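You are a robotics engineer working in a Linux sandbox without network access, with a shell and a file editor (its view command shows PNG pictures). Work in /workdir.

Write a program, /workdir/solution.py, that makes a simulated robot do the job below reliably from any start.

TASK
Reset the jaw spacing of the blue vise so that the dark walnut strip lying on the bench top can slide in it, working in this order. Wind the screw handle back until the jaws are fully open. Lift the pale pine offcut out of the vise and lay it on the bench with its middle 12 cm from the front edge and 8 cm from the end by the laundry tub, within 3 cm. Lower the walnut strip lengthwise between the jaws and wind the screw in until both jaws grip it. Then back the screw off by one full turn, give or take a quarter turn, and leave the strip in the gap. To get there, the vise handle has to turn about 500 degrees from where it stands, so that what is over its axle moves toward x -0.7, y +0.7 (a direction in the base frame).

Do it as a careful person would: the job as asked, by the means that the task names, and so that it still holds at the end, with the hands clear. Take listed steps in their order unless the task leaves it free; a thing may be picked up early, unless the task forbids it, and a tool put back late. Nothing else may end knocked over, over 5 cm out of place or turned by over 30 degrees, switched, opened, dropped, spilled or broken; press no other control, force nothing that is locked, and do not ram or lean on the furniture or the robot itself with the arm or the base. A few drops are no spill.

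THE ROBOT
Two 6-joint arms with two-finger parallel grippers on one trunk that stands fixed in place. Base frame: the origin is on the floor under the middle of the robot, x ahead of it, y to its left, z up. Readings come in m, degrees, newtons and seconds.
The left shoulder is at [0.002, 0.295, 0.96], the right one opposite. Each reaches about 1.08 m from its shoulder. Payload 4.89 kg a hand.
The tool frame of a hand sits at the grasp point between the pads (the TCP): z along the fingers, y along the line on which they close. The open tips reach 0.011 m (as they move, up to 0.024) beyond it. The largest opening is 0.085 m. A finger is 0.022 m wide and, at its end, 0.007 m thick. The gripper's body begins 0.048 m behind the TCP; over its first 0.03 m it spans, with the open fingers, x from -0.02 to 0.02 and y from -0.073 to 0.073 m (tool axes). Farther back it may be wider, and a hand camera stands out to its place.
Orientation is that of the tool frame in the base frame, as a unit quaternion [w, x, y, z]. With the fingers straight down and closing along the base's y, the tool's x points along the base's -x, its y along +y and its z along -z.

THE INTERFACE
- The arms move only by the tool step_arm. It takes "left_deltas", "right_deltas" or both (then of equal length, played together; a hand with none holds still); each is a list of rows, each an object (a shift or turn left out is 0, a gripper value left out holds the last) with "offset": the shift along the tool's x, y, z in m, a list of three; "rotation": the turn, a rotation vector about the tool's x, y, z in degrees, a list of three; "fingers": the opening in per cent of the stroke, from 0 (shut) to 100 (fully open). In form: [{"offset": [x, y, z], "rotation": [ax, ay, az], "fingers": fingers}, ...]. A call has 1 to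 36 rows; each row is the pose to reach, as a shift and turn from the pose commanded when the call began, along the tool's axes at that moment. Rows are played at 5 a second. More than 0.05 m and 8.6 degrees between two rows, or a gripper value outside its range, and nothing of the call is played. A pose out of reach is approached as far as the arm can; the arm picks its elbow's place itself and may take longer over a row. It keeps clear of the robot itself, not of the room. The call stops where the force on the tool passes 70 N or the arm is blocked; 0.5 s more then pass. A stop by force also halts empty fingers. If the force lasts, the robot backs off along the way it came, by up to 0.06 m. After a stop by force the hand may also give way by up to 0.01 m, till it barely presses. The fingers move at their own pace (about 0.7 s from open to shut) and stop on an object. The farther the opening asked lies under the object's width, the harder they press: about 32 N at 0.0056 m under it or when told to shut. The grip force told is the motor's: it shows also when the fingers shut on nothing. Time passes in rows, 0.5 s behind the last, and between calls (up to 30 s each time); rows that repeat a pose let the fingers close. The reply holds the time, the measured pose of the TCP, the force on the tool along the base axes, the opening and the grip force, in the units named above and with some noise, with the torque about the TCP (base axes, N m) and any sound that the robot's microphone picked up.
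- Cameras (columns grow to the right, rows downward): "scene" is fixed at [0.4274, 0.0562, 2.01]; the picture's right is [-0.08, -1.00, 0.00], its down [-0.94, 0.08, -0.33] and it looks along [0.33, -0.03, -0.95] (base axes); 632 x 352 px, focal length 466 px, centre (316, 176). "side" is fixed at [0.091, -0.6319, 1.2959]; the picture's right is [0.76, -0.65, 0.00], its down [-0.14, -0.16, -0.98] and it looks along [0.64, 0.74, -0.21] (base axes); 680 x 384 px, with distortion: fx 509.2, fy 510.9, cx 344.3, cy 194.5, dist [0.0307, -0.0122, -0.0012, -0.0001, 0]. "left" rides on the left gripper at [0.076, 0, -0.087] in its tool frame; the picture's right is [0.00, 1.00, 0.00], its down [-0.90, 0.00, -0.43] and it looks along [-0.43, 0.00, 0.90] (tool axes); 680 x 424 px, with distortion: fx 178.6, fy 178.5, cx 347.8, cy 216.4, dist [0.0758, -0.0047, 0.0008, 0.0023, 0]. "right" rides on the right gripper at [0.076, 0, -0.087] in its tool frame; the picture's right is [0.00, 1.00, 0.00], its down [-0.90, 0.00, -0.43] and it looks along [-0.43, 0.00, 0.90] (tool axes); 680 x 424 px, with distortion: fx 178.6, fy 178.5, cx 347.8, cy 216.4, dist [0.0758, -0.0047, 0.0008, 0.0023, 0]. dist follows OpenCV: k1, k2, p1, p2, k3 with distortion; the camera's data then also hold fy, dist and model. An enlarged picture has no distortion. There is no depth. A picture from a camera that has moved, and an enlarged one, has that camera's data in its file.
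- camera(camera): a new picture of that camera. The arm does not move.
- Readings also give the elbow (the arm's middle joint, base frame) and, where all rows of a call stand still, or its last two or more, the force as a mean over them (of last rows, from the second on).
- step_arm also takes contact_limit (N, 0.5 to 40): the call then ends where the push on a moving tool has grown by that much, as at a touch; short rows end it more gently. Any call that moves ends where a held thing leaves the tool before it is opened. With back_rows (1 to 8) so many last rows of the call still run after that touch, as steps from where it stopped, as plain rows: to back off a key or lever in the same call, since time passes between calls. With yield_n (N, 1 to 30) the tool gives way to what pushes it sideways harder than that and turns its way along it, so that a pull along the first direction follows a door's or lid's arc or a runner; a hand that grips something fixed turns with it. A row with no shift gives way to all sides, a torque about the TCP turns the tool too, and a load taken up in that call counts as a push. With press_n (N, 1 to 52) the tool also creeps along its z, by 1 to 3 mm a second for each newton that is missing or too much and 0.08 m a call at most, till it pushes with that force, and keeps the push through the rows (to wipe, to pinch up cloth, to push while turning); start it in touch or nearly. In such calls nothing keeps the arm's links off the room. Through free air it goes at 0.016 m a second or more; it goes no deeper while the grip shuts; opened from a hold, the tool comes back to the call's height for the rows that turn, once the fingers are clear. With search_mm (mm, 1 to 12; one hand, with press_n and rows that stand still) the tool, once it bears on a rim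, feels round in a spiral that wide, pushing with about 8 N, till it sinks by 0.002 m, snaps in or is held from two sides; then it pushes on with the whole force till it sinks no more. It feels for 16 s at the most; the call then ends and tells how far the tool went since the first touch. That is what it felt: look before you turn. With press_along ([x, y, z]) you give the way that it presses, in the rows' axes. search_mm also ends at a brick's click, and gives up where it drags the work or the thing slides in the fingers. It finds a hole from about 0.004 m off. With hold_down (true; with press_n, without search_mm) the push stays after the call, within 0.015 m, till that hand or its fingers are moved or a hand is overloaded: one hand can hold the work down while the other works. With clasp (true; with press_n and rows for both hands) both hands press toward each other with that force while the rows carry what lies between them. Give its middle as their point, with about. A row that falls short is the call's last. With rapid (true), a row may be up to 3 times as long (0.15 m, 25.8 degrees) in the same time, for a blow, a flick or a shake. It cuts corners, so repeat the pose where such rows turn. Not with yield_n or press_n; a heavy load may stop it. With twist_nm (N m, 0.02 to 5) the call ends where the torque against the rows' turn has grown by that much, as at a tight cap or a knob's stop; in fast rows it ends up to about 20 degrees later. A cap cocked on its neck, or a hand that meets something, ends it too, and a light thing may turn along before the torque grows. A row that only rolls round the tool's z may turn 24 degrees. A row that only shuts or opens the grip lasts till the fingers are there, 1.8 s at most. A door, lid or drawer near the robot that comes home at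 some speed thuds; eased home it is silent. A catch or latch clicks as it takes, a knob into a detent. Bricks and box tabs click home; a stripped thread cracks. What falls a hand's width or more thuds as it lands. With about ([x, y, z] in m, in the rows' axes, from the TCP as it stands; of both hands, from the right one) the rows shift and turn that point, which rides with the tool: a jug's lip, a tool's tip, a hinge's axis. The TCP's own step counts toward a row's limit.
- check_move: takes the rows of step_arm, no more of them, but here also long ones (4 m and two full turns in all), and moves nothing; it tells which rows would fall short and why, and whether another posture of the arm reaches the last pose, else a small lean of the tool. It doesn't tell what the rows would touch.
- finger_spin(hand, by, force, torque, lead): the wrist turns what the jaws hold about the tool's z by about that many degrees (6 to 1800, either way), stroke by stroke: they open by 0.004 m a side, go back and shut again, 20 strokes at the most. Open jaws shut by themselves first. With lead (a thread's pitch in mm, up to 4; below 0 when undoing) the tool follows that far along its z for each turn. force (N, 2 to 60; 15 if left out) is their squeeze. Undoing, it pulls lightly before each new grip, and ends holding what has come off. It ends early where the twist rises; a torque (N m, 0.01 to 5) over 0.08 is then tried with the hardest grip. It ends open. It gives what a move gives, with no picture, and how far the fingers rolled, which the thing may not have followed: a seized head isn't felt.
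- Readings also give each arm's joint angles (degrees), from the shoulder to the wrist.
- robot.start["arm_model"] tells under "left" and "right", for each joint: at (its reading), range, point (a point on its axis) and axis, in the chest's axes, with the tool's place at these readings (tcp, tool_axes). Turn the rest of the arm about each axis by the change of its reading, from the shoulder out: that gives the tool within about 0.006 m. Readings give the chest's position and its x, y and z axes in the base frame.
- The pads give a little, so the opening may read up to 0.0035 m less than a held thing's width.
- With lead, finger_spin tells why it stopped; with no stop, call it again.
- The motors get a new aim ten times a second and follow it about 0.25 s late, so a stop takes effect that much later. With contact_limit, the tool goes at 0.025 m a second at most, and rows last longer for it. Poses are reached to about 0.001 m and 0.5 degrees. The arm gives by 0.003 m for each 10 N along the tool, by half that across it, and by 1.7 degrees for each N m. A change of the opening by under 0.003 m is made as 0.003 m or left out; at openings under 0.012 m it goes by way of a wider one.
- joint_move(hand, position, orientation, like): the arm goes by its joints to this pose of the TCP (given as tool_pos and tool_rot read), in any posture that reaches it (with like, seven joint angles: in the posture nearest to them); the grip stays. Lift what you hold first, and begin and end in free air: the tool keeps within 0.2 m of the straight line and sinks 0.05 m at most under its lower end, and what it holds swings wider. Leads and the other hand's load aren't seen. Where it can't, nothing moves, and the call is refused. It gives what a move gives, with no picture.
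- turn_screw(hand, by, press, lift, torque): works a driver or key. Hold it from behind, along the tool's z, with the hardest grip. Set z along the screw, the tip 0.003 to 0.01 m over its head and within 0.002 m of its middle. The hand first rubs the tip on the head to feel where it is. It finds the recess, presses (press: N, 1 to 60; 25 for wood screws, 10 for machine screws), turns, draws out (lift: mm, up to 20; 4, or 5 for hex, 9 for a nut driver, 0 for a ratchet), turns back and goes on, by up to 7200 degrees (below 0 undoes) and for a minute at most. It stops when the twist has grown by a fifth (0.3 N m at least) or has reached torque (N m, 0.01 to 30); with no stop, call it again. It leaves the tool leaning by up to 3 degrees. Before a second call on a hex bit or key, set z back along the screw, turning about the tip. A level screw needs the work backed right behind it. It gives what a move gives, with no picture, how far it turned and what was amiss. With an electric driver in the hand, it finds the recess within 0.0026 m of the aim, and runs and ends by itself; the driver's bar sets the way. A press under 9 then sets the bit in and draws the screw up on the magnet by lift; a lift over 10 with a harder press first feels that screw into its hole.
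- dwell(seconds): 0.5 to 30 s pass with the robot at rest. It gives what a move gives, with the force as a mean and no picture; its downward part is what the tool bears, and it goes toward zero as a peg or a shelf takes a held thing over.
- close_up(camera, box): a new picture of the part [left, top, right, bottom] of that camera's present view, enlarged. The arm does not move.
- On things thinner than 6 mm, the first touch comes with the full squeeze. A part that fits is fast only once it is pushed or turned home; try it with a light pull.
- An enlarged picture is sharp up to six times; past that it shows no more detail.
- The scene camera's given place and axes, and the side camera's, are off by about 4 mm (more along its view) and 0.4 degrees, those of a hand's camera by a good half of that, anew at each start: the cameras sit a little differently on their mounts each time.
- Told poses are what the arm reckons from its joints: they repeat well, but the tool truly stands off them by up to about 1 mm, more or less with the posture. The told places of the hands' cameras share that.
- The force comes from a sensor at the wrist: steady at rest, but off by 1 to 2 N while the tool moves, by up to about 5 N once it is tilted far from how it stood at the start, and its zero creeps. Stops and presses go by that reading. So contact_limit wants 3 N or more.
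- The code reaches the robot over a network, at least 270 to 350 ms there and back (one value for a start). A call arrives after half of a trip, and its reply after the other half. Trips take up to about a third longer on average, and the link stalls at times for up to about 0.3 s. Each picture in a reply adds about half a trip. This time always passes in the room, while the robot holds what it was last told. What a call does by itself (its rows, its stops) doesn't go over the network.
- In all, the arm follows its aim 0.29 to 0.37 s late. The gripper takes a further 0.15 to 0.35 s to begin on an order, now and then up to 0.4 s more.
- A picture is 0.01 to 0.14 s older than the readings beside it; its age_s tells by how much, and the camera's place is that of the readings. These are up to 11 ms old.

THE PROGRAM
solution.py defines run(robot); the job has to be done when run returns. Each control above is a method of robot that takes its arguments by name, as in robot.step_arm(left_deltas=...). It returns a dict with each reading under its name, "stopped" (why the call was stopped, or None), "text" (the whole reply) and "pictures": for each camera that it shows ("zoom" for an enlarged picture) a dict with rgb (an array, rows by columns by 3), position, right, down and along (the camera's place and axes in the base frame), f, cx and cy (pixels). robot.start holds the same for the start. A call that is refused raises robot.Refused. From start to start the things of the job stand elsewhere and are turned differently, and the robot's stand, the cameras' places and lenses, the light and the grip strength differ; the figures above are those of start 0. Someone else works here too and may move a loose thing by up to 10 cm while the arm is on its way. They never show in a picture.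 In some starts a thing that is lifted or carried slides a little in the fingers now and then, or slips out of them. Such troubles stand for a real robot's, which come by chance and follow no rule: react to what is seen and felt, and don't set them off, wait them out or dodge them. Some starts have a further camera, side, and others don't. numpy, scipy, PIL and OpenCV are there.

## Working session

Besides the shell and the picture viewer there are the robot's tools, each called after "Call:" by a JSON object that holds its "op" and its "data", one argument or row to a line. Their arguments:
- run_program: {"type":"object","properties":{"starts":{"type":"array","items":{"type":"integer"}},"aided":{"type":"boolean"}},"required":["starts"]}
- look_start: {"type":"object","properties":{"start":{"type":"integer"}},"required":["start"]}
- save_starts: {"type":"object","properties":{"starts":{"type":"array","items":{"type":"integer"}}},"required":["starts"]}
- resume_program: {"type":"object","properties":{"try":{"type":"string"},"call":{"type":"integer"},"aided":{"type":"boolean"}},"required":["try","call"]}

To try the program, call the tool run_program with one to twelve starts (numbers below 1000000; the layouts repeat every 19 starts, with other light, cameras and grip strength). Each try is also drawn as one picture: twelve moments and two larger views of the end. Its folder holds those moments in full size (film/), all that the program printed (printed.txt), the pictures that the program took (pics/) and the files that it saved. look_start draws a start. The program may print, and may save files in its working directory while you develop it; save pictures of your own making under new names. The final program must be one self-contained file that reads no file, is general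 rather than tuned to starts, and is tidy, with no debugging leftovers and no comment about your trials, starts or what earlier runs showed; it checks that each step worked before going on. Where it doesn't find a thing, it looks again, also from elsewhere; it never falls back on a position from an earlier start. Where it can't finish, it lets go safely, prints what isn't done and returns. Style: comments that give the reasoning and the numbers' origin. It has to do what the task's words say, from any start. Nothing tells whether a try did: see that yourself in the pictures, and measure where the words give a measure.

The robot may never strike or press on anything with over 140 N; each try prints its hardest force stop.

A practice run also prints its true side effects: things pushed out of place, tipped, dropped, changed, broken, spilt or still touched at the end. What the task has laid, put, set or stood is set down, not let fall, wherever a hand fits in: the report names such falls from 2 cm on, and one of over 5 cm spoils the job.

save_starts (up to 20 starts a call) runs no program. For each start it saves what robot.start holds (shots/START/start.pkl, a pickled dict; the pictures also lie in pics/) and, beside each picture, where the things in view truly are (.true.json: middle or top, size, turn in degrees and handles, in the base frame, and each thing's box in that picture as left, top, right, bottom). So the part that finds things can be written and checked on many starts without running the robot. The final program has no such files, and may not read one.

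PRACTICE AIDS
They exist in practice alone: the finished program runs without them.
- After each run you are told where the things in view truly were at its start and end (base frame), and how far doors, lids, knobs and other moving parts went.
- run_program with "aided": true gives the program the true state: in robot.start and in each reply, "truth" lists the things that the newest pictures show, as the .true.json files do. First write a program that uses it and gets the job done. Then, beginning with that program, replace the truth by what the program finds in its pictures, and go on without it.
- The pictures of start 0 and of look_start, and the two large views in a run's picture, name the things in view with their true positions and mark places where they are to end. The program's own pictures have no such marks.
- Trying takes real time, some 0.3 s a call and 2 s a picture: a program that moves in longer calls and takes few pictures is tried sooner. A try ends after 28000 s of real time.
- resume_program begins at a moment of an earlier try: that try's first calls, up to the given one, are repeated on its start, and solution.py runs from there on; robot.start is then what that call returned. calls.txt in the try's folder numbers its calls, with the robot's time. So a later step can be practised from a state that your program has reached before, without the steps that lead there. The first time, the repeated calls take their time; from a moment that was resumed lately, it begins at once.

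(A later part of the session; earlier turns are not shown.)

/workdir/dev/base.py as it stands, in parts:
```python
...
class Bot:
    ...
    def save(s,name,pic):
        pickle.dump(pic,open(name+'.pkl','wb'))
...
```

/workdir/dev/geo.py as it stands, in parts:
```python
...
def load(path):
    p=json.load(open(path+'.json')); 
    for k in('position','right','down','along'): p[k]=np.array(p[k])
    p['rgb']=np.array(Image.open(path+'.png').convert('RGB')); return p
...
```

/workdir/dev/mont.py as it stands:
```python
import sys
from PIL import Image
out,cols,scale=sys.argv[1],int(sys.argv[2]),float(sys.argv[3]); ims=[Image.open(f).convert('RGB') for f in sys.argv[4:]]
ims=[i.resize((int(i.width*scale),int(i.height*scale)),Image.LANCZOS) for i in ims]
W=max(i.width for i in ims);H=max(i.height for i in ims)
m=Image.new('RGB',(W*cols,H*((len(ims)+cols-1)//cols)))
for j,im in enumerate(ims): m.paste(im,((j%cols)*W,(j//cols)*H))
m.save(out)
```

Call:
{"op": "run_program", "data": {
  "starts": [1,2,4],
  "aided": true
}}

```text
start 1: the program ran to its end; ended at 313 s after 151 calls; force stops 0; side effects: none; picture: runs/015_start1/film.png
truly, at the start (base frame, m): vise handle middle [0.813, -0.161, 0.96], turned to 499.8 degrees (shut 0.0, open 2820.0); pine offcut middle [0.887, -0.103, 1.03], turned 135.0 degrees; machine bench front top [1.86, -0.969, 0.9], turned 135.0 degrees; walnut offcut middle [1.059, 0.185, 0.919], turned 10.0 degrees
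truly, at the end (base frame, m): vise handle middle [0.817, -0.171, 0.985], turned to 265.4 degrees (shut 0.0, open 2820.0); pine offcut middle [0.827, 0.077, 0.93], turned 75.0 degrees; machine bench front top [1.86, -0.969, 0.9], turned 135.0 degrees; walnut offcut middle [0.883, -0.108, 1.019], turned -45.0 degrees; vise jaws top [0.884, -0.106, 1.0], turned -45.0 degrees; vise jaw middle [0.891, -0.099, 0.988], slid to 0.0044 (shut 0.0, open 0.047); second caliper slider middle [1.092, -0.093, 0.904], slid to -0.0 (shut 0.0, open 0.13); vernier caliper middle [1.125, -0.148, 0.904], turned -45.0 degrees
truly, parts that move: vise handle turns from 0 (shut) to 2820 (open) degrees: 499.8 at the start, -0 to 624.1 on the way, 265.4 at the end; vise jaw slides from 0 (shut) to 47 (open) mm: 8.3 at the start, -0 to 10.4 on the way, 4.4 at the end; second caliper slider slides from 0 (shut) to 130 (open) mm: -0 at the start, -0 to -0 on the way, -0 at the end; third adjustable wrench jaw slides from 0 (shut) to 27 (open) mm: 0 at the start, 0 to 0 on the way, 0 at the end; air filter fan turns from 0 (shut) to 360 (open) degrees: -0 at the start, -0 to -0 on the way, -0 at the end
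    pine [0.887, -0.103, 1.03] 135.0 0 [1.0, 1.06]
    waln [1.059, 0.185, 0.919] 10.0 0 [0.9, 0.938]
wind blocked 720.0 0.0164
    pine [0.881, -0.109, 1.03] 135.0 0 [1.0, 1.06]
pine offcut transfer 0.003
    pine [0.881, -0.109, 1.03] 135.0 0 [1.0, 1.06]
shifted [ 0. -0.  0.] [0. 0. 0.]
    pine [0.881, -0.109, 1.03] 135.0 0 [1.0, 1.06]
shifted [ 0. -0.  0.] [0. 0. 0.]
gripped 0.038
up None
    pine [0.873, -0.104, 1.099] 135.0 0 [1.068, 1.13]
in hand 0.038 [ 0.0004 -0.0002  0.0005] [-0.0313  0.372  -0.0401]
across None
    pine [0.829, 0.077, 0.96] 75.0 4 [0.923, 0.997]
in hand 0.038 [ 0.0002 -0.0002 -0.0053] [ 0.3284 -4.2036 -0.0458]
down stopped in row 9 (left hand): the force on the tool changed by as much as was asked; the commanded pose now lies on the row's line, as far along as the tool got [ 0.0005 -0.0002  0.0008]
    pine [0.827, 0.077, 0.93] 75.0 0 [0.9, 0.96]
in hand 0.038 [-0.0008  0.0004 -0.0003] [0.0133 0.3586 0.1646]
    pine [0.827, 0.077, 0.93] 75.0 0 [0.9, 0.96]
    waln [1.059, 0.185, 0.919] 10.0 0 [0.9, 0.938]
walnut strip transfer 0.003
    waln [1.059, 0.185, 0.919] 10.0 0 [0.9, 0.938]
shifted [-0. -0.  0.] [ 0.  0. -0.]
    waln [1.059, 0.185, 0.919] 10.0 0 [0.9, 0.938]
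shifted [-0. -0.  0.] [ 0.  0. -0.]
gripped 0.038
up None
    waln [1.018, 0.197, 1.088] 10.0 4 [1.062, 1.114]
in hand 0.038 [ 0.0001  0.0001 -0.0051] [0.0918 3.765  0.0194]
across None
    waln [0.884, -0.106, 1.095] -45.0 0 [1.075, 1.114]
in hand 0.038 [-0.0006 -0.0003 -0.    ] [ 0.0925  0.3391 -0.3501]
down stopped in row 17 (left hand): the force on the tool changed by as much as was asked; the commanded pose now lies on the row's line, as far along as the tool got [ 0.0006 -0.      0.0003]
    waln [0.884, -0.107, 1.019] -45.0 0 [0.999, 1.039]
in hand 0.038 [ 0.0003 -0.0002 -0.0005] [-0.043   0.1035 -0.0092]
    waln [0.884, -0.107, 1.019] -45.0 0 [1.0, 1.038]
wind blocked 94.92358902900723 0.0168
wind there 453.73343671487737 0.0164

start 2: the program ran to its end; ended at 318 s after 151 calls; force stops 0; side effects: none; picture: runs/015_start2/film.png
truly, at the start (base frame, m): vise handle middle [0.813, -0.161, 0.96], turned to 499.8 degrees (shut 0.0, open 2820.0); pine offcut middle [0.887, -0.103, 1.03], turned 135.0 degrees; machine bench front top [1.86, -0.969, 0.9], turned 135.0 degrees; walnut offcut middle [1.027, 0.104, 0.919], turned 135.0 degrees
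truly, at the end (base frame, m): vise handle middle [0.817, -0.171, 0.985], turned to 265.1 degrees (shut 0.0, open 2820.0); pine offcut middle [0.828, 0.078, 0.93], turned 75.0 degrees; machine bench front top [1.86, -0.969, 0.9], turned 135.0 degrees; walnut offcut middle [0.883, -0.108, 1.019], turned 135.0 degrees; vise jaws top [0.884, -0.106, 1.0], turned -45.0 degrees; vise jaw middle [0.891, -0.099, 0.988], slid to 0.0044 (shut 0.0, open 0.047); second caliper slider middle [1.092, -0.093, 0.904], slid to -0.0 (shut 0.0, open 0.13); vernier caliper middle [1.125, -0.148, 0.904], turned -45.0 degrees; third adjustable wrench jaw middle [1.012, 0.227, 0.907], slid to 0.0 (shut 0.0, open 0.027)
truly, parts that move: vise handle turns from 0 (shut) to 2820 (open) degrees: 499.8 at the start, -0 to 624.6 on the way, 265.1 at the end; vise jaw slides from 0 (shut) to 47 (open) mm: 8.3 at the start, 0 to 10.4 on the way, 4.4 at the end; third adjustable wrench jaw slides from 0 (shut) to 27 (open) mm: 0 at the start, 0 to 0 on the way, 0 at the end; second caliper slider slides from 0 (shut) to 130 (open) mm: -0 at the start, -0 to -0 on the way, -0 at the end; air filter fan turns from 0 (shut) to 360 (open) degrees: -0 at the start, -0 to -0 on the way, -0 at the end
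    pine [0.887, -0.103, 1.03] 135.0 0 [1.0, 1.06]
    waln [1.027, 0.104, 0.919] 135.0 0 [0.9, 0.938]
wind blocked 719.7106150734032 0.0163
    pine [0.881, -0.109, 1.03] 135.0 0 [1.0, 1.06]
pine offcut transfer 0.003
    pine [0.881, -0.109, 1.03] 135.0 0 [1.0, 1.06]
shifted [ 0. -0.  0.] [0. 0. 0.]
    pine [0.881, -0.109, 1.03] 135.0 0 [1.0, 1.06]
shifted [ 0. -0.  0.] [0. 0. 0.]
gripped 0.0381
up None
    pine [0.872, -0.102, 1.1] 135.0 0 [1.069, 1.13]
in hand 0.0381 [-0.0005 -0.0006  0.0002] [-0.0176 -0.2534  0.0029]
across None
    pine [0.828, 0.078, 0.964] 75.0 0 [0.934, 0.994]
in hand 0.0381 [ 0.0013 -0.0001 -0.0016] [-0.1895 -0.1283  0.1401]
down stopped in row 9 (left hand): the force on the tool changed by as much as was asked; the commanded pose now lies on the row's line, as far along as the tool got [ 0.001   0.0001 -0.0005]
    pine [0.828, 0.078, 0.93] 75.0 0 [0.9, 0.96]
in hand 0.0381 [0.     0.0003 0.0005] [ 0. -0. -0.]
    pine [0.828, 0.078, 0.93] 75.0 0 [0.9, 0.96]
    waln [1.027, 0.104, 0.919] 135.0 0 [0.9, 0.938]
walnut strip transfer 0.003
    waln [1.027, 0.104, 0.919] 135.0 0 [0.9, 0.938]
shifted [ 0. -0.  0.] [0. 0. 0.]
    waln [1.027, 0.104, 0.919] 135.0 0 [0.9, 0.938]
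shifted [ 0. -0.  0.] [0. 0. 0.]
gripped 0.0381
up None
    waln [0.99, 0.115, 1.094] 135.0 0 [1.074, 1.113]
in hand 0.0381 [-0.0006 -0.001   0.0006] [0.0364 0.2592 0.1011]
across None
    waln [0.884, -0.107, 1.094] 135.0 0 [1.075, 1.113]
in hand 0.0381 [-0.0003 -0.0003 -0.0004] [-0.  0. -0.]
down stopped in row 17 (left hand): the force on the tool changed by as much as was asked; the commanded pose now lies on the row's line, as far along as the tool got [ 0.0005 -0.0002 -0.0006]
    waln [0.884, -0.107, 1.019] 135.0 0 [1.0, 1.038]
in hand 0.0381 [-0.0002  0.      0.    ] [ 0.0141 -0.3819 -0.0652]
    waln [0.884, -0.107, 1.019] 135.0 0 [1.0, 1.038]
wind blocked 95.08533453976263 0.0168
wind there 454.79099040902565 0.0168

start 4: the program ran to its end; ended at 357 s after 162 calls; force stops 0; side effects: none; picture: runs/015_start4/film.png
truly, at the start (base frame, m): vise handle middle [0.813, -0.161, 0.96], turned to 499.8 degrees (shut 0.0, open 2820.0); pine offcut middle [0.887, -0.103, 1.03], turned 135.0 degrees; machine bench front top [1.86, -0.969, 0.9], turned 135.0 degrees; walnut offcut middle [1.084, 0.166, 0.919], turned -113.0 degrees
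truly, at the end (base frame, m): vise handle middle [0.817, -0.171, 0.985], turned to 265.6 degrees (shut 0.0, open 2820.0); pine offcut middle [0.827, 0.078, 0.93], turned 75.0 degrees; machine bench front top [1.86, -0.969, 0.9], turned 135.0 degrees; walnut offcut middle [0.874, -0.099, 1.019], turned 135.0 degrees; vise jaws top [0.884, -0.106, 1.0], turned -45.0 degrees; vise jaw middle [0.891, -0.099, 0.988], slid to 0.0044 (shut 0.0, open 0.047); second caliper slider middle [1.092, -0.093, 0.904], slid to -0.0 (shut 0.0, open 0.13); vernier caliper middle [1.125, -0.148, 0.904], turned -45.0 degrees; third adjustable wrench jaw middle [0.994, 0.246, 0.907], slid to 0.0 (shut 0.0, open 0.027)
truly, parts that move: vise handle turns from 0 (shut) to 2820 (open) degrees: 499.8 at the start, -0 to 624.8 on the way, 265.6 at the end; vise jaw slides from 0 (shut) to 47 (open) mm: 8.3 at the start, -0 to 10.4 on the way, 4.4 at the end; third adjustable wrench jaw slides from 0 (shut) to 27 (open) mm: 0 at the start, 0 to 0 on the way, 0 at the end; second caliper slider slides from 0 (shut) to 130 (open) mm: -0 at the start, -0 to -0 on the way, -0 at the end; air filter speed dial turns from 0 (shut) to 120 (open) degrees: -0 at the start, -0 to -0 on the way, -0 at the end; air filter fan turns from 0 (shut) to 360 (open) degrees: -0 at the start, -0 to -0 on the way, -0 at the end
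    pine [0.887, -0.103, 1.03] 135.0 0 [1.0, 1.06]
    waln [1.084, 0.166, 0.919] -113.0 0 [0.9, 0.938]
wind blocked 719.4205551419822 0.0165
    pine [0.881, -0.109, 1.03] 135.0 0 [1.0, 1.06]
pine offcut transfer 0.003
    pine [0.881, -0.109, 1.03] 135.0 0 [1.0, 1.06]
shifted [ 0. -0.  0.] [0. 0. 0.]
    pine [0.881, -0.109, 1.03] 135.0 0 [1.0, 1.06]
shifted [ 0. -0.  0.] [0. 0. 0.]
gripped 0.038
up None
    pine [0.872, -0.103, 1.1] 135.0 0 [1.07, 1.13]
in hand 0.038 [-0.0004 -0.0008  0.0002] [-0.2239 -0.0924 -0.0772]
across None
    pine [0.829, 0.078, 0.965] 75.0 0 [0.935, 0.995]
in hand 0.038 [0.0007 0.0003 0.0001] [ 0.159   0.1986 -0.1482]
down stopped in row 9 (left hand): the force on the tool changed by as much as was asked; the commanded pose now lies on the row's line, as far along as the tool got [-0.      0.0002 -0.0002]
    pine [0.827, 0.078, 0.93] 75.0 0 [0.9, 0.96]
in hand 0.038 [-0.0001  0.0004 -0.    ] [ 0.1712 -0.1498 -0.0934]
    pine [0.827, 0.078, 0.93] 75.0 0 [0.9, 0.96]
    waln [1.084, 0.166, 0.919] -113.0 0 [0.9, 0.938]
walnut strip swing 0.003
    waln [1.084, 0.166, 0.919] -113.0 0 [0.9, 0.938]
shifted [-0.  0.  0.] [ 0. -0.  0.]
    waln [1.04, 0.2, 0.919] -141.0 0 [0.9, 0.938]
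walnut strip transfer 0.003
    waln [1.04, 0.2, 0.919] -141.0 0 [0.9, 0.938]
shifted [0. 0. 0.] [ 0. -0.  0.]
    waln [1.04, 0.2, 0.919] -141.0 0 [0.9, 0.938]
shifted [0. 0. 0.] [ 0. -0.  0.]
gripped 0.038
up None
    waln [1.008, 0.209, 1.094] -141.0 0 [1.075, 1.113]
in hand 0.038 [ 0.0007 -0.      0.0005] [-0.0123 -0.1514  0.0788]
across None
    waln [0.875, -0.099, 1.093] 135.0 0 [1.074, 1.113]
in hand 0.038 [ 0.0002  0.     -0.0011] [ 0.2202 -0.0412 -0.1165]
down stopped in row 17 (left hand): the force on the tool changed by as much as was asked; the commanded pose now lies on the row's line, as far along as the tool got [ 0.0002 -0.0002 -0.0012]
    waln [0.875, -0.098, 1.019] 135.0 1 [0.999, 1.039]
in hand 0.038 [ 0.0004 -0.0002  0.0006] [-0.0817  0.5316  0.0109]
    waln [0.875, -0.098, 1.019] 135.0 0 [1.0, 1.038]
wind blocked 94.54570152134184 0.0168
wind there 453.8011201522056 0.0165
```

```bash
cd /workdir; ls runs/015_start2/pics/*.png | xargs -n1 basename | tr '\n' ' '; cd runs/015_start2/pics; L=($(ls *left.png *right.png | sort | tail -n +3)); echo; echo ${L[@]}; python3 /workdir/dev/mont.py /workdir/dev/a.png 2 1 ${L[@]:0:6};  python3 /workdir/dev/mont.py /workdir/dev/b.png 3 0.75 ${L[@]:6:12}; python3 /workdir/dev/mont.py /workdir/dev/c.png 3 0.75 ${L[@]:18:12}
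```

```text
000_left.png 000_right.png 000_scene.png 000_side.png 001_scene.png 003_left.png 009_right.png 011_right.png 014_right.png 016_left.png 021_left.png 058_right.png 061_right.png 062_left.png 063_scene.png 067_left.png 068_scene.png 070_left.png 071_scene.png 076_left.png 080_left.png 082_left.png 086_left.png 087_scene.png 089_left.png 090_left.png 091_scene.png 095_left.png 096_scene.png 098_left.png 099_scene.png 104_left.png 106_left.png 109_left.png 112_left.png 113_scene.png 114_right.png 154_right.png 155_left.png 181_right.png 182_left.png 183_scene.png 
003_left.png 009_right.png 011_right.png 014_right.png 016_left.png 021_left.png 058_right.png 061_right.png 062_left.png 067_left.png 070_left.png 076_left.png 080_left.png 082_left.png 086_left.png 089_left.png 090_left.png 095_left.png 098_left.png 104_left.png 106_left.png 109_left.png 112_left.png 114_right.png 154_right.png 155_left.png 181_right.png 182_left.png
```

View /workdir/dev/a.png

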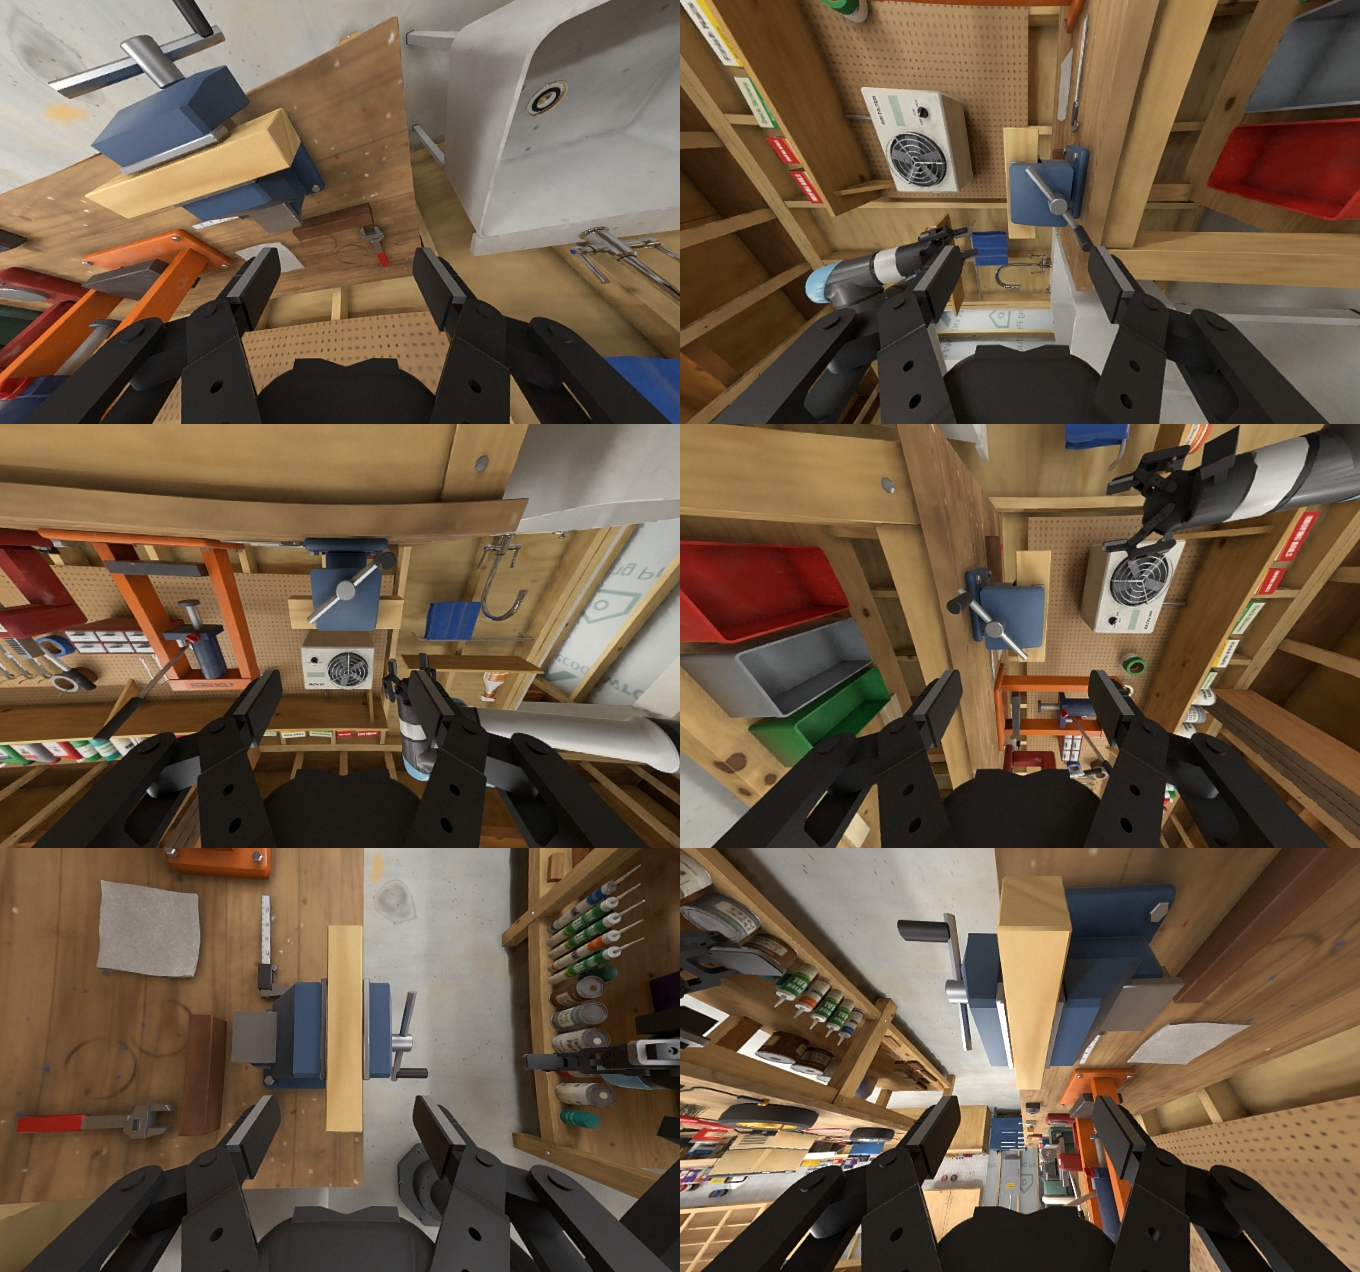

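View /workdir/dev/b.png

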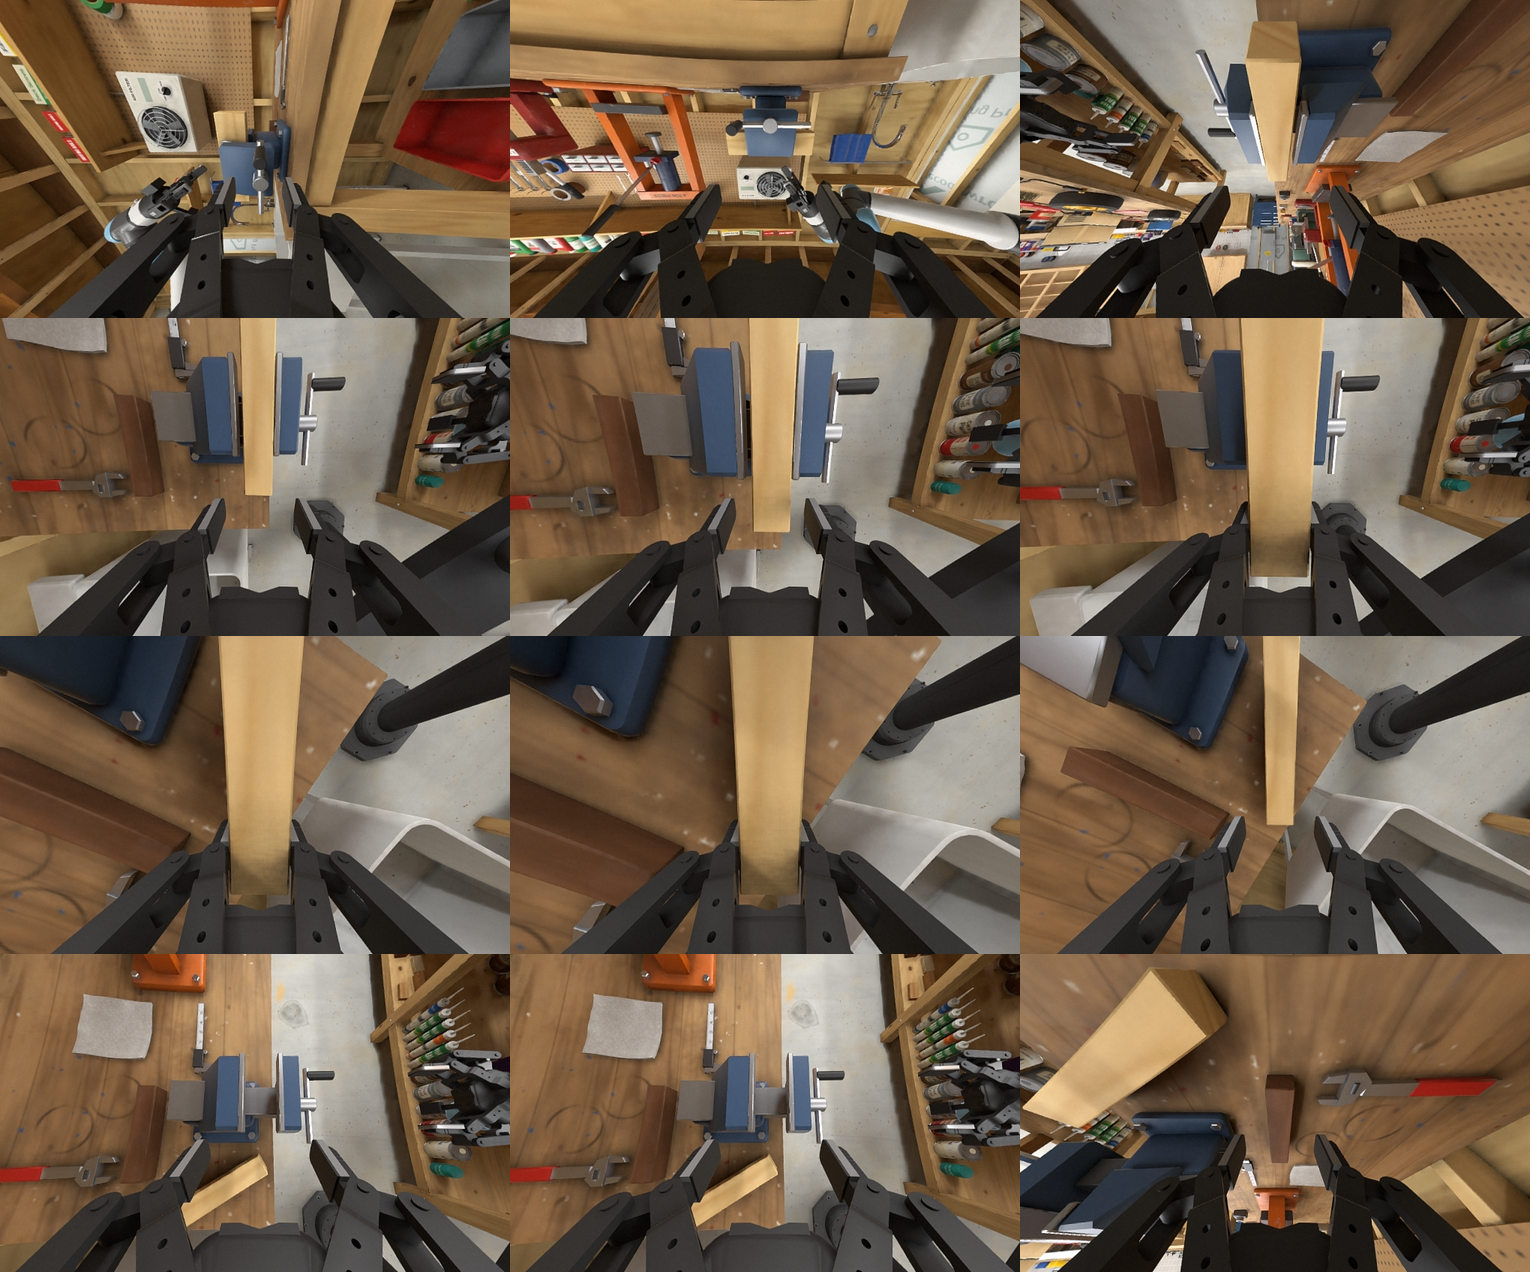

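View /workdir/dev/c.png

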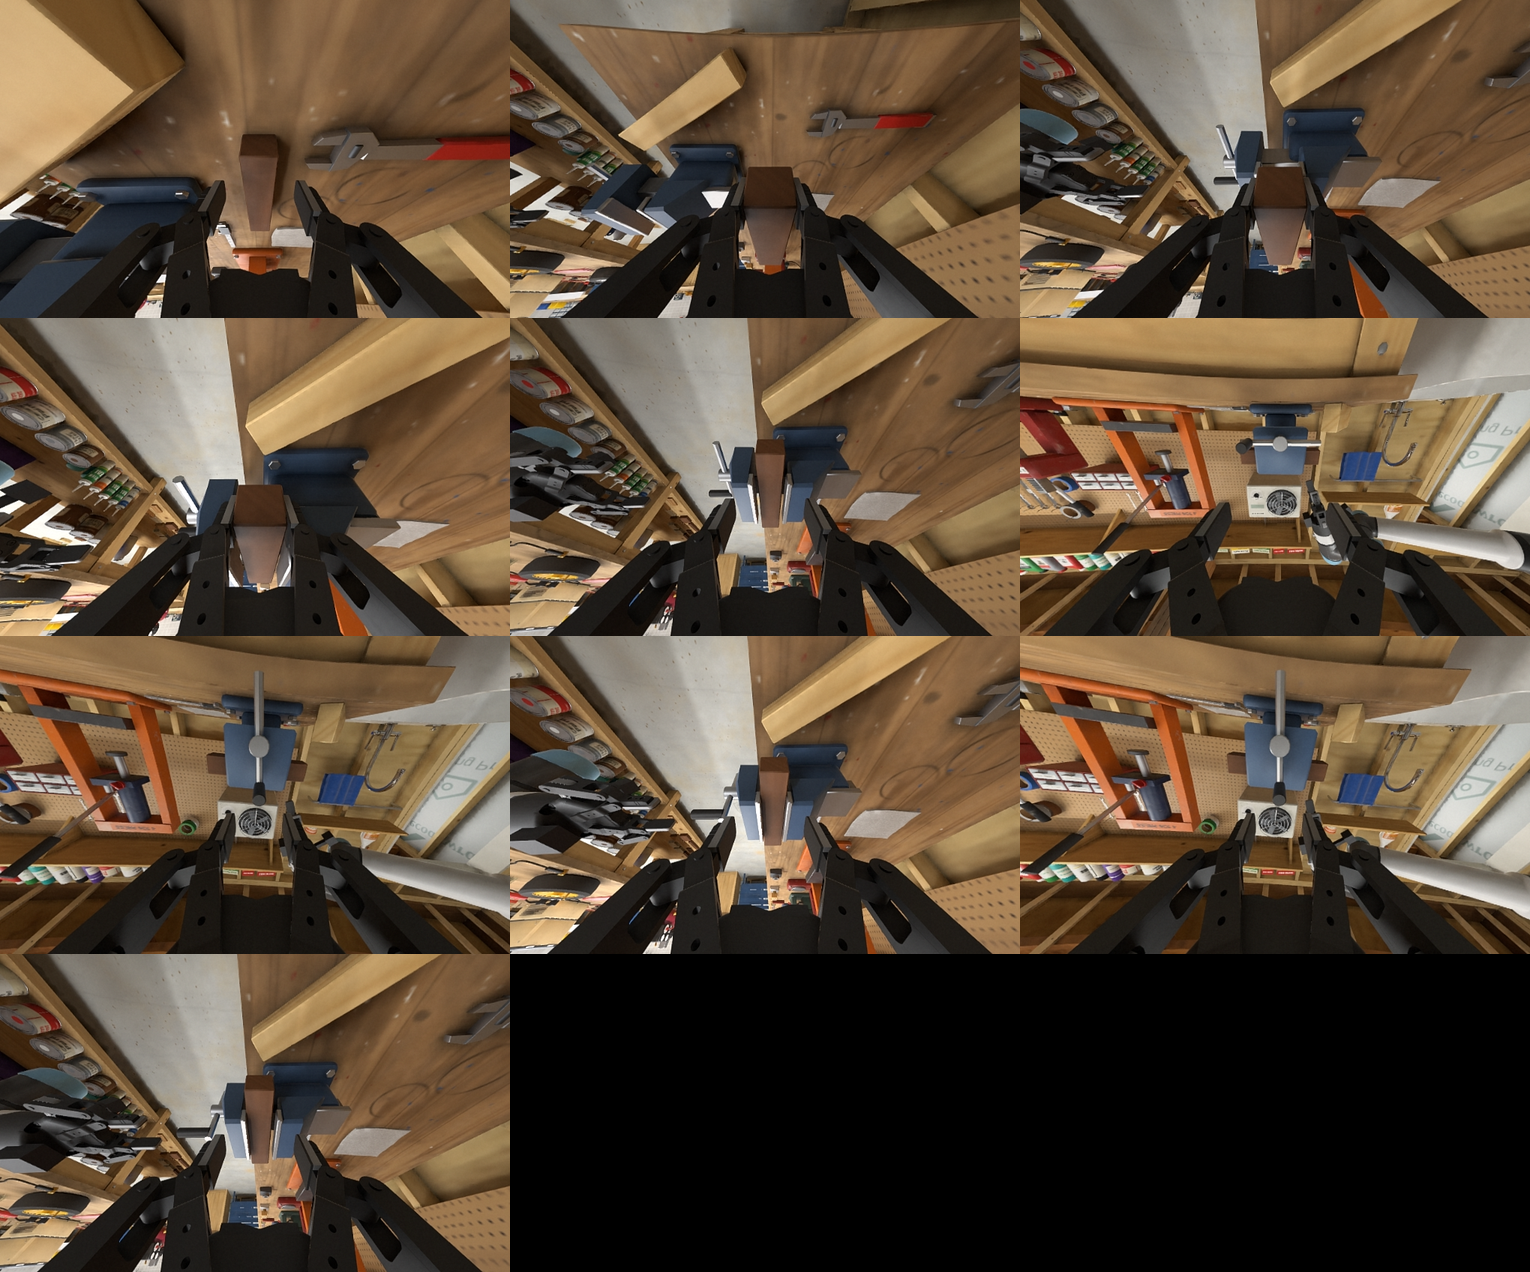

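```bash
cd /workdir; python3 - <<'E'
import pickle,numpy as np
np.set_printoptions(precision=3,suppress=True,linewidth=200)
from scipy.spatial.transform import Rotation as Ro
for i in range(19):
    s=pickle.load(open(f'shots/{i}/start.pkl','rb'))
    out=[]
    for n,p in s['pictures'].items():
        if n=='right': continue
        t=f"{n} {p['rgb'].shape[:2]} f{p['f']:.0f} {p.get('model','')} {np.array(p.get('dist',[]))}"
        if n=='left':
            q=s['left_tool_rot']; R=Ro.from_quat(q[1:]+q[:1]).as_matrix()
            t+=f" at {R.T@(p['position']-s['left_tool_pos'])} {R.T@p['along']}"
        out.append(t)
    print(i,' | '.join(out))
E
```

```text
0 scene (352, 632) f466  [] | left (424, 680) f179 radial [ 0.076 -0.005  0.001  0.002  0.   ] at [ 0.075 -0.    -0.087] [-0.428  0.001  0.904] | side (384, 680) f509 radial [ 0.031 -0.012 -0.001 -0.     0.   ]
1 scene (352, 632) f484  [] | left (424, 680) f179 radial [ 0.076 -0.005  0.001  0.002  0.   ] at [ 0.075 -0.    -0.087] [-0.43  -0.001  0.903] | side (384, 680) f509 radial [ 0.031 -0.012 -0.001 -0.     0.   ]
2 scene (352, 632) f460  [] | left (424, 680) f179 radial [ 0.076 -0.005  0.001  0.002  0.   ] at [ 0.076 -0.001 -0.087] [-0.431  0.001  0.903] | side (384, 680) f509 radial [ 0.031 -0.012 -0.001 -0.     0.   ]
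3 scene (352, 632) f484  [] | left (424, 680) f179 radial [ 0.076 -0.005  0.001  0.002  0.   ] at [ 0.075  0.    -0.087] [-0.428  0.     0.904] | side (384, 680) f509 radial [ 0.031 -0.012 -0.001 -0.     0.   ]
4 scene (352, 632) f484  [] | left (424, 680) f179 radial [ 0.076 -0.005  0.001  0.002  0.   ] at [ 0.075 -0.    -0.087] [-0.431  0.001  0.903] | side (384, 680) f509 radial [ 0.031 -0.012 -0.001 -0.     0.   ]
5 scene (352, 632) f484  [] | left (424, 680) f179 radial [ 0.076 -0.005  0.001  0.002  0.   ] at [ 0.076  0.    -0.087] [-0.432 -0.     0.902] | side (384, 680) f509 radial [ 0.031 -0.012 -0.001 -0.     0.   ]
6 scene (352, 632) f484  [] | left (424, 680) f179 radial [ 0.076 -0.005  0.001  0.002  0.   ] at [ 0.076  0.    -0.087] [-0.429 -0.     0.903] | side (384, 680) f509 radial [ 0.031 -0.012 -0.001 -0.     0.   ]
7 scene (352, 632) f473  [] | left (424, 680) f179 radial [ 0.076 -0.005  0.001  0.002  0.   ] at [ 0.076  0.001 -0.087] [-0.431 -0.     0.902] | side (384, 680) f509 radial [ 0.031 -0.012 -0.001 -0.     0.   ]
8 scene (352, 632) f419  [] | left (424, 680) f179 radial [ 0.076 -0.005  0.001  0.002  0.   ] at [ 0.076  0.    -0.087] [-0.43   0.001  0.903] | side (384, 680) f509 radial [ 0.031 -0.012 -0.001 -0.     0.   ]
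9 scene (352, 632) f484  [] | left (424, 680) f179 radial [ 0.076 -0.005  0.001  0.002  0.   ] at [ 0.075 -0.001 -0.087] [-0.43  -0.002  0.903] | side (384, 680) f509 radial [ 0.031 -0.012 -0.001 -0.     0.   ]
10 scene (352, 632) f462  [] | left (424, 680) f179 radial [ 0.076 -0.005  0.001  0.002  0.   ] at [ 0.076  0.    -0.087] [-0.43  -0.001  0.903] | side (384, 680) f509 radial [ 0.031 -0.012 -0.001 -0.     0.   ]
11 scene (352, 632) f484  [] | left (424, 680) f179 radial [ 0.076 -0.005  0.001  0.002  0.   ] at [ 0.076  0.    -0.087] [-0.429 -0.001  0.903] | side (384, 680) f509 radial [ 0.031 -0.012 -0.001 -0.     0.   ]
12 scene (352, 632) f434  [] | left (424, 680) f179 radial [ 0.076 -0.005  0.001  0.002  0.   ] at [ 0.076 -0.    -0.087] [-0.429 -0.     0.903] | side (384, 680) f509 radial [ 0.031 -0.012 -0.001 -0.     0.   ]
13 scene (352, 632) f484  [] | left (424, 680) f179 radial [ 0.076 -0.005  0.001  0.002  0.   ] at [ 0.076  0.    -0.087] [-0.431 -0.001  0.902] | side (384, 680) f509 radial [ 0.031 -0.012 -0.001 -0.     0.   ]
14 scene (352, 632) f473  [] | left (424, 680) f179 radial [ 0.076 -0.005  0.001  0.002  0.   ] at [ 0.076 -0.    -0.087] [-0.43  -0.     0.903] | side (384, 680) f509 radial [ 0.031 -0.012 -0.001 -0.     0.   ]
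15 scene (352, 632) f484  [] | left (424, 680) f179 radial [ 0.076 -0.005  0.001  0.002  0.   ] at [ 0.075 -0.    -0.087] [-0.432 -0.001  0.902] | side (384, 680) f509 radial [ 0.031 -0.012 -0.001 -0.     0.   ]
16 scene (352, 632) f459  [] | left (424, 680) f179 radial [ 0.076 -0.005  0.001  0.002  0.   ] at [ 0.075  0.001 -0.087] [-0.43   0.002  0.903] | side (384, 680) f509 radial [ 0.031 -0.012 -0.001 -0.     0.   ]
17 scene (352, 632) f452  [] | left (424, 680) f179 radial [ 0.076 -0.005  0.001  0.002  0.   ] at [ 0.076 -0.    -0.087] [-0.43  -0.001  0.903] | side (384, 680) f509 radial [ 0.031 -0.012 -0.001 -0.     0.   ]
18 scene (352, 632) f458  [] | left (424, 680) f179 radial [ 0.076 -0.005  0.001  0.002  0.   ] at [ 0.075  0.    -0.087] [-0.43  -0.     0.903] | side (384, 680) f509 radial [ 0.031 -0.012 -0.001 -0.     0.   ]
```

```bash
cd /workdir; python3 - <<'E'
from PIL import Image
b='runs/015_start2/pics/'
crops=[('003_left',(30,0,350,240)),('021_left',(200,20,520,260)),('089_left',(210,90,450,270)),('106_left',(250,100,490,280))]
m=Image.new('RGB',(1600,1200))
for k,(n,box) in enumerate(crops):
    m.paste(Image.open(b+n+'.png').crop(box).resize((800,600),Image.BICUBIC),((k%2)*800,(k//2)*600))
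m.save('dev/a.png')
E
```

```text
(no output)
```

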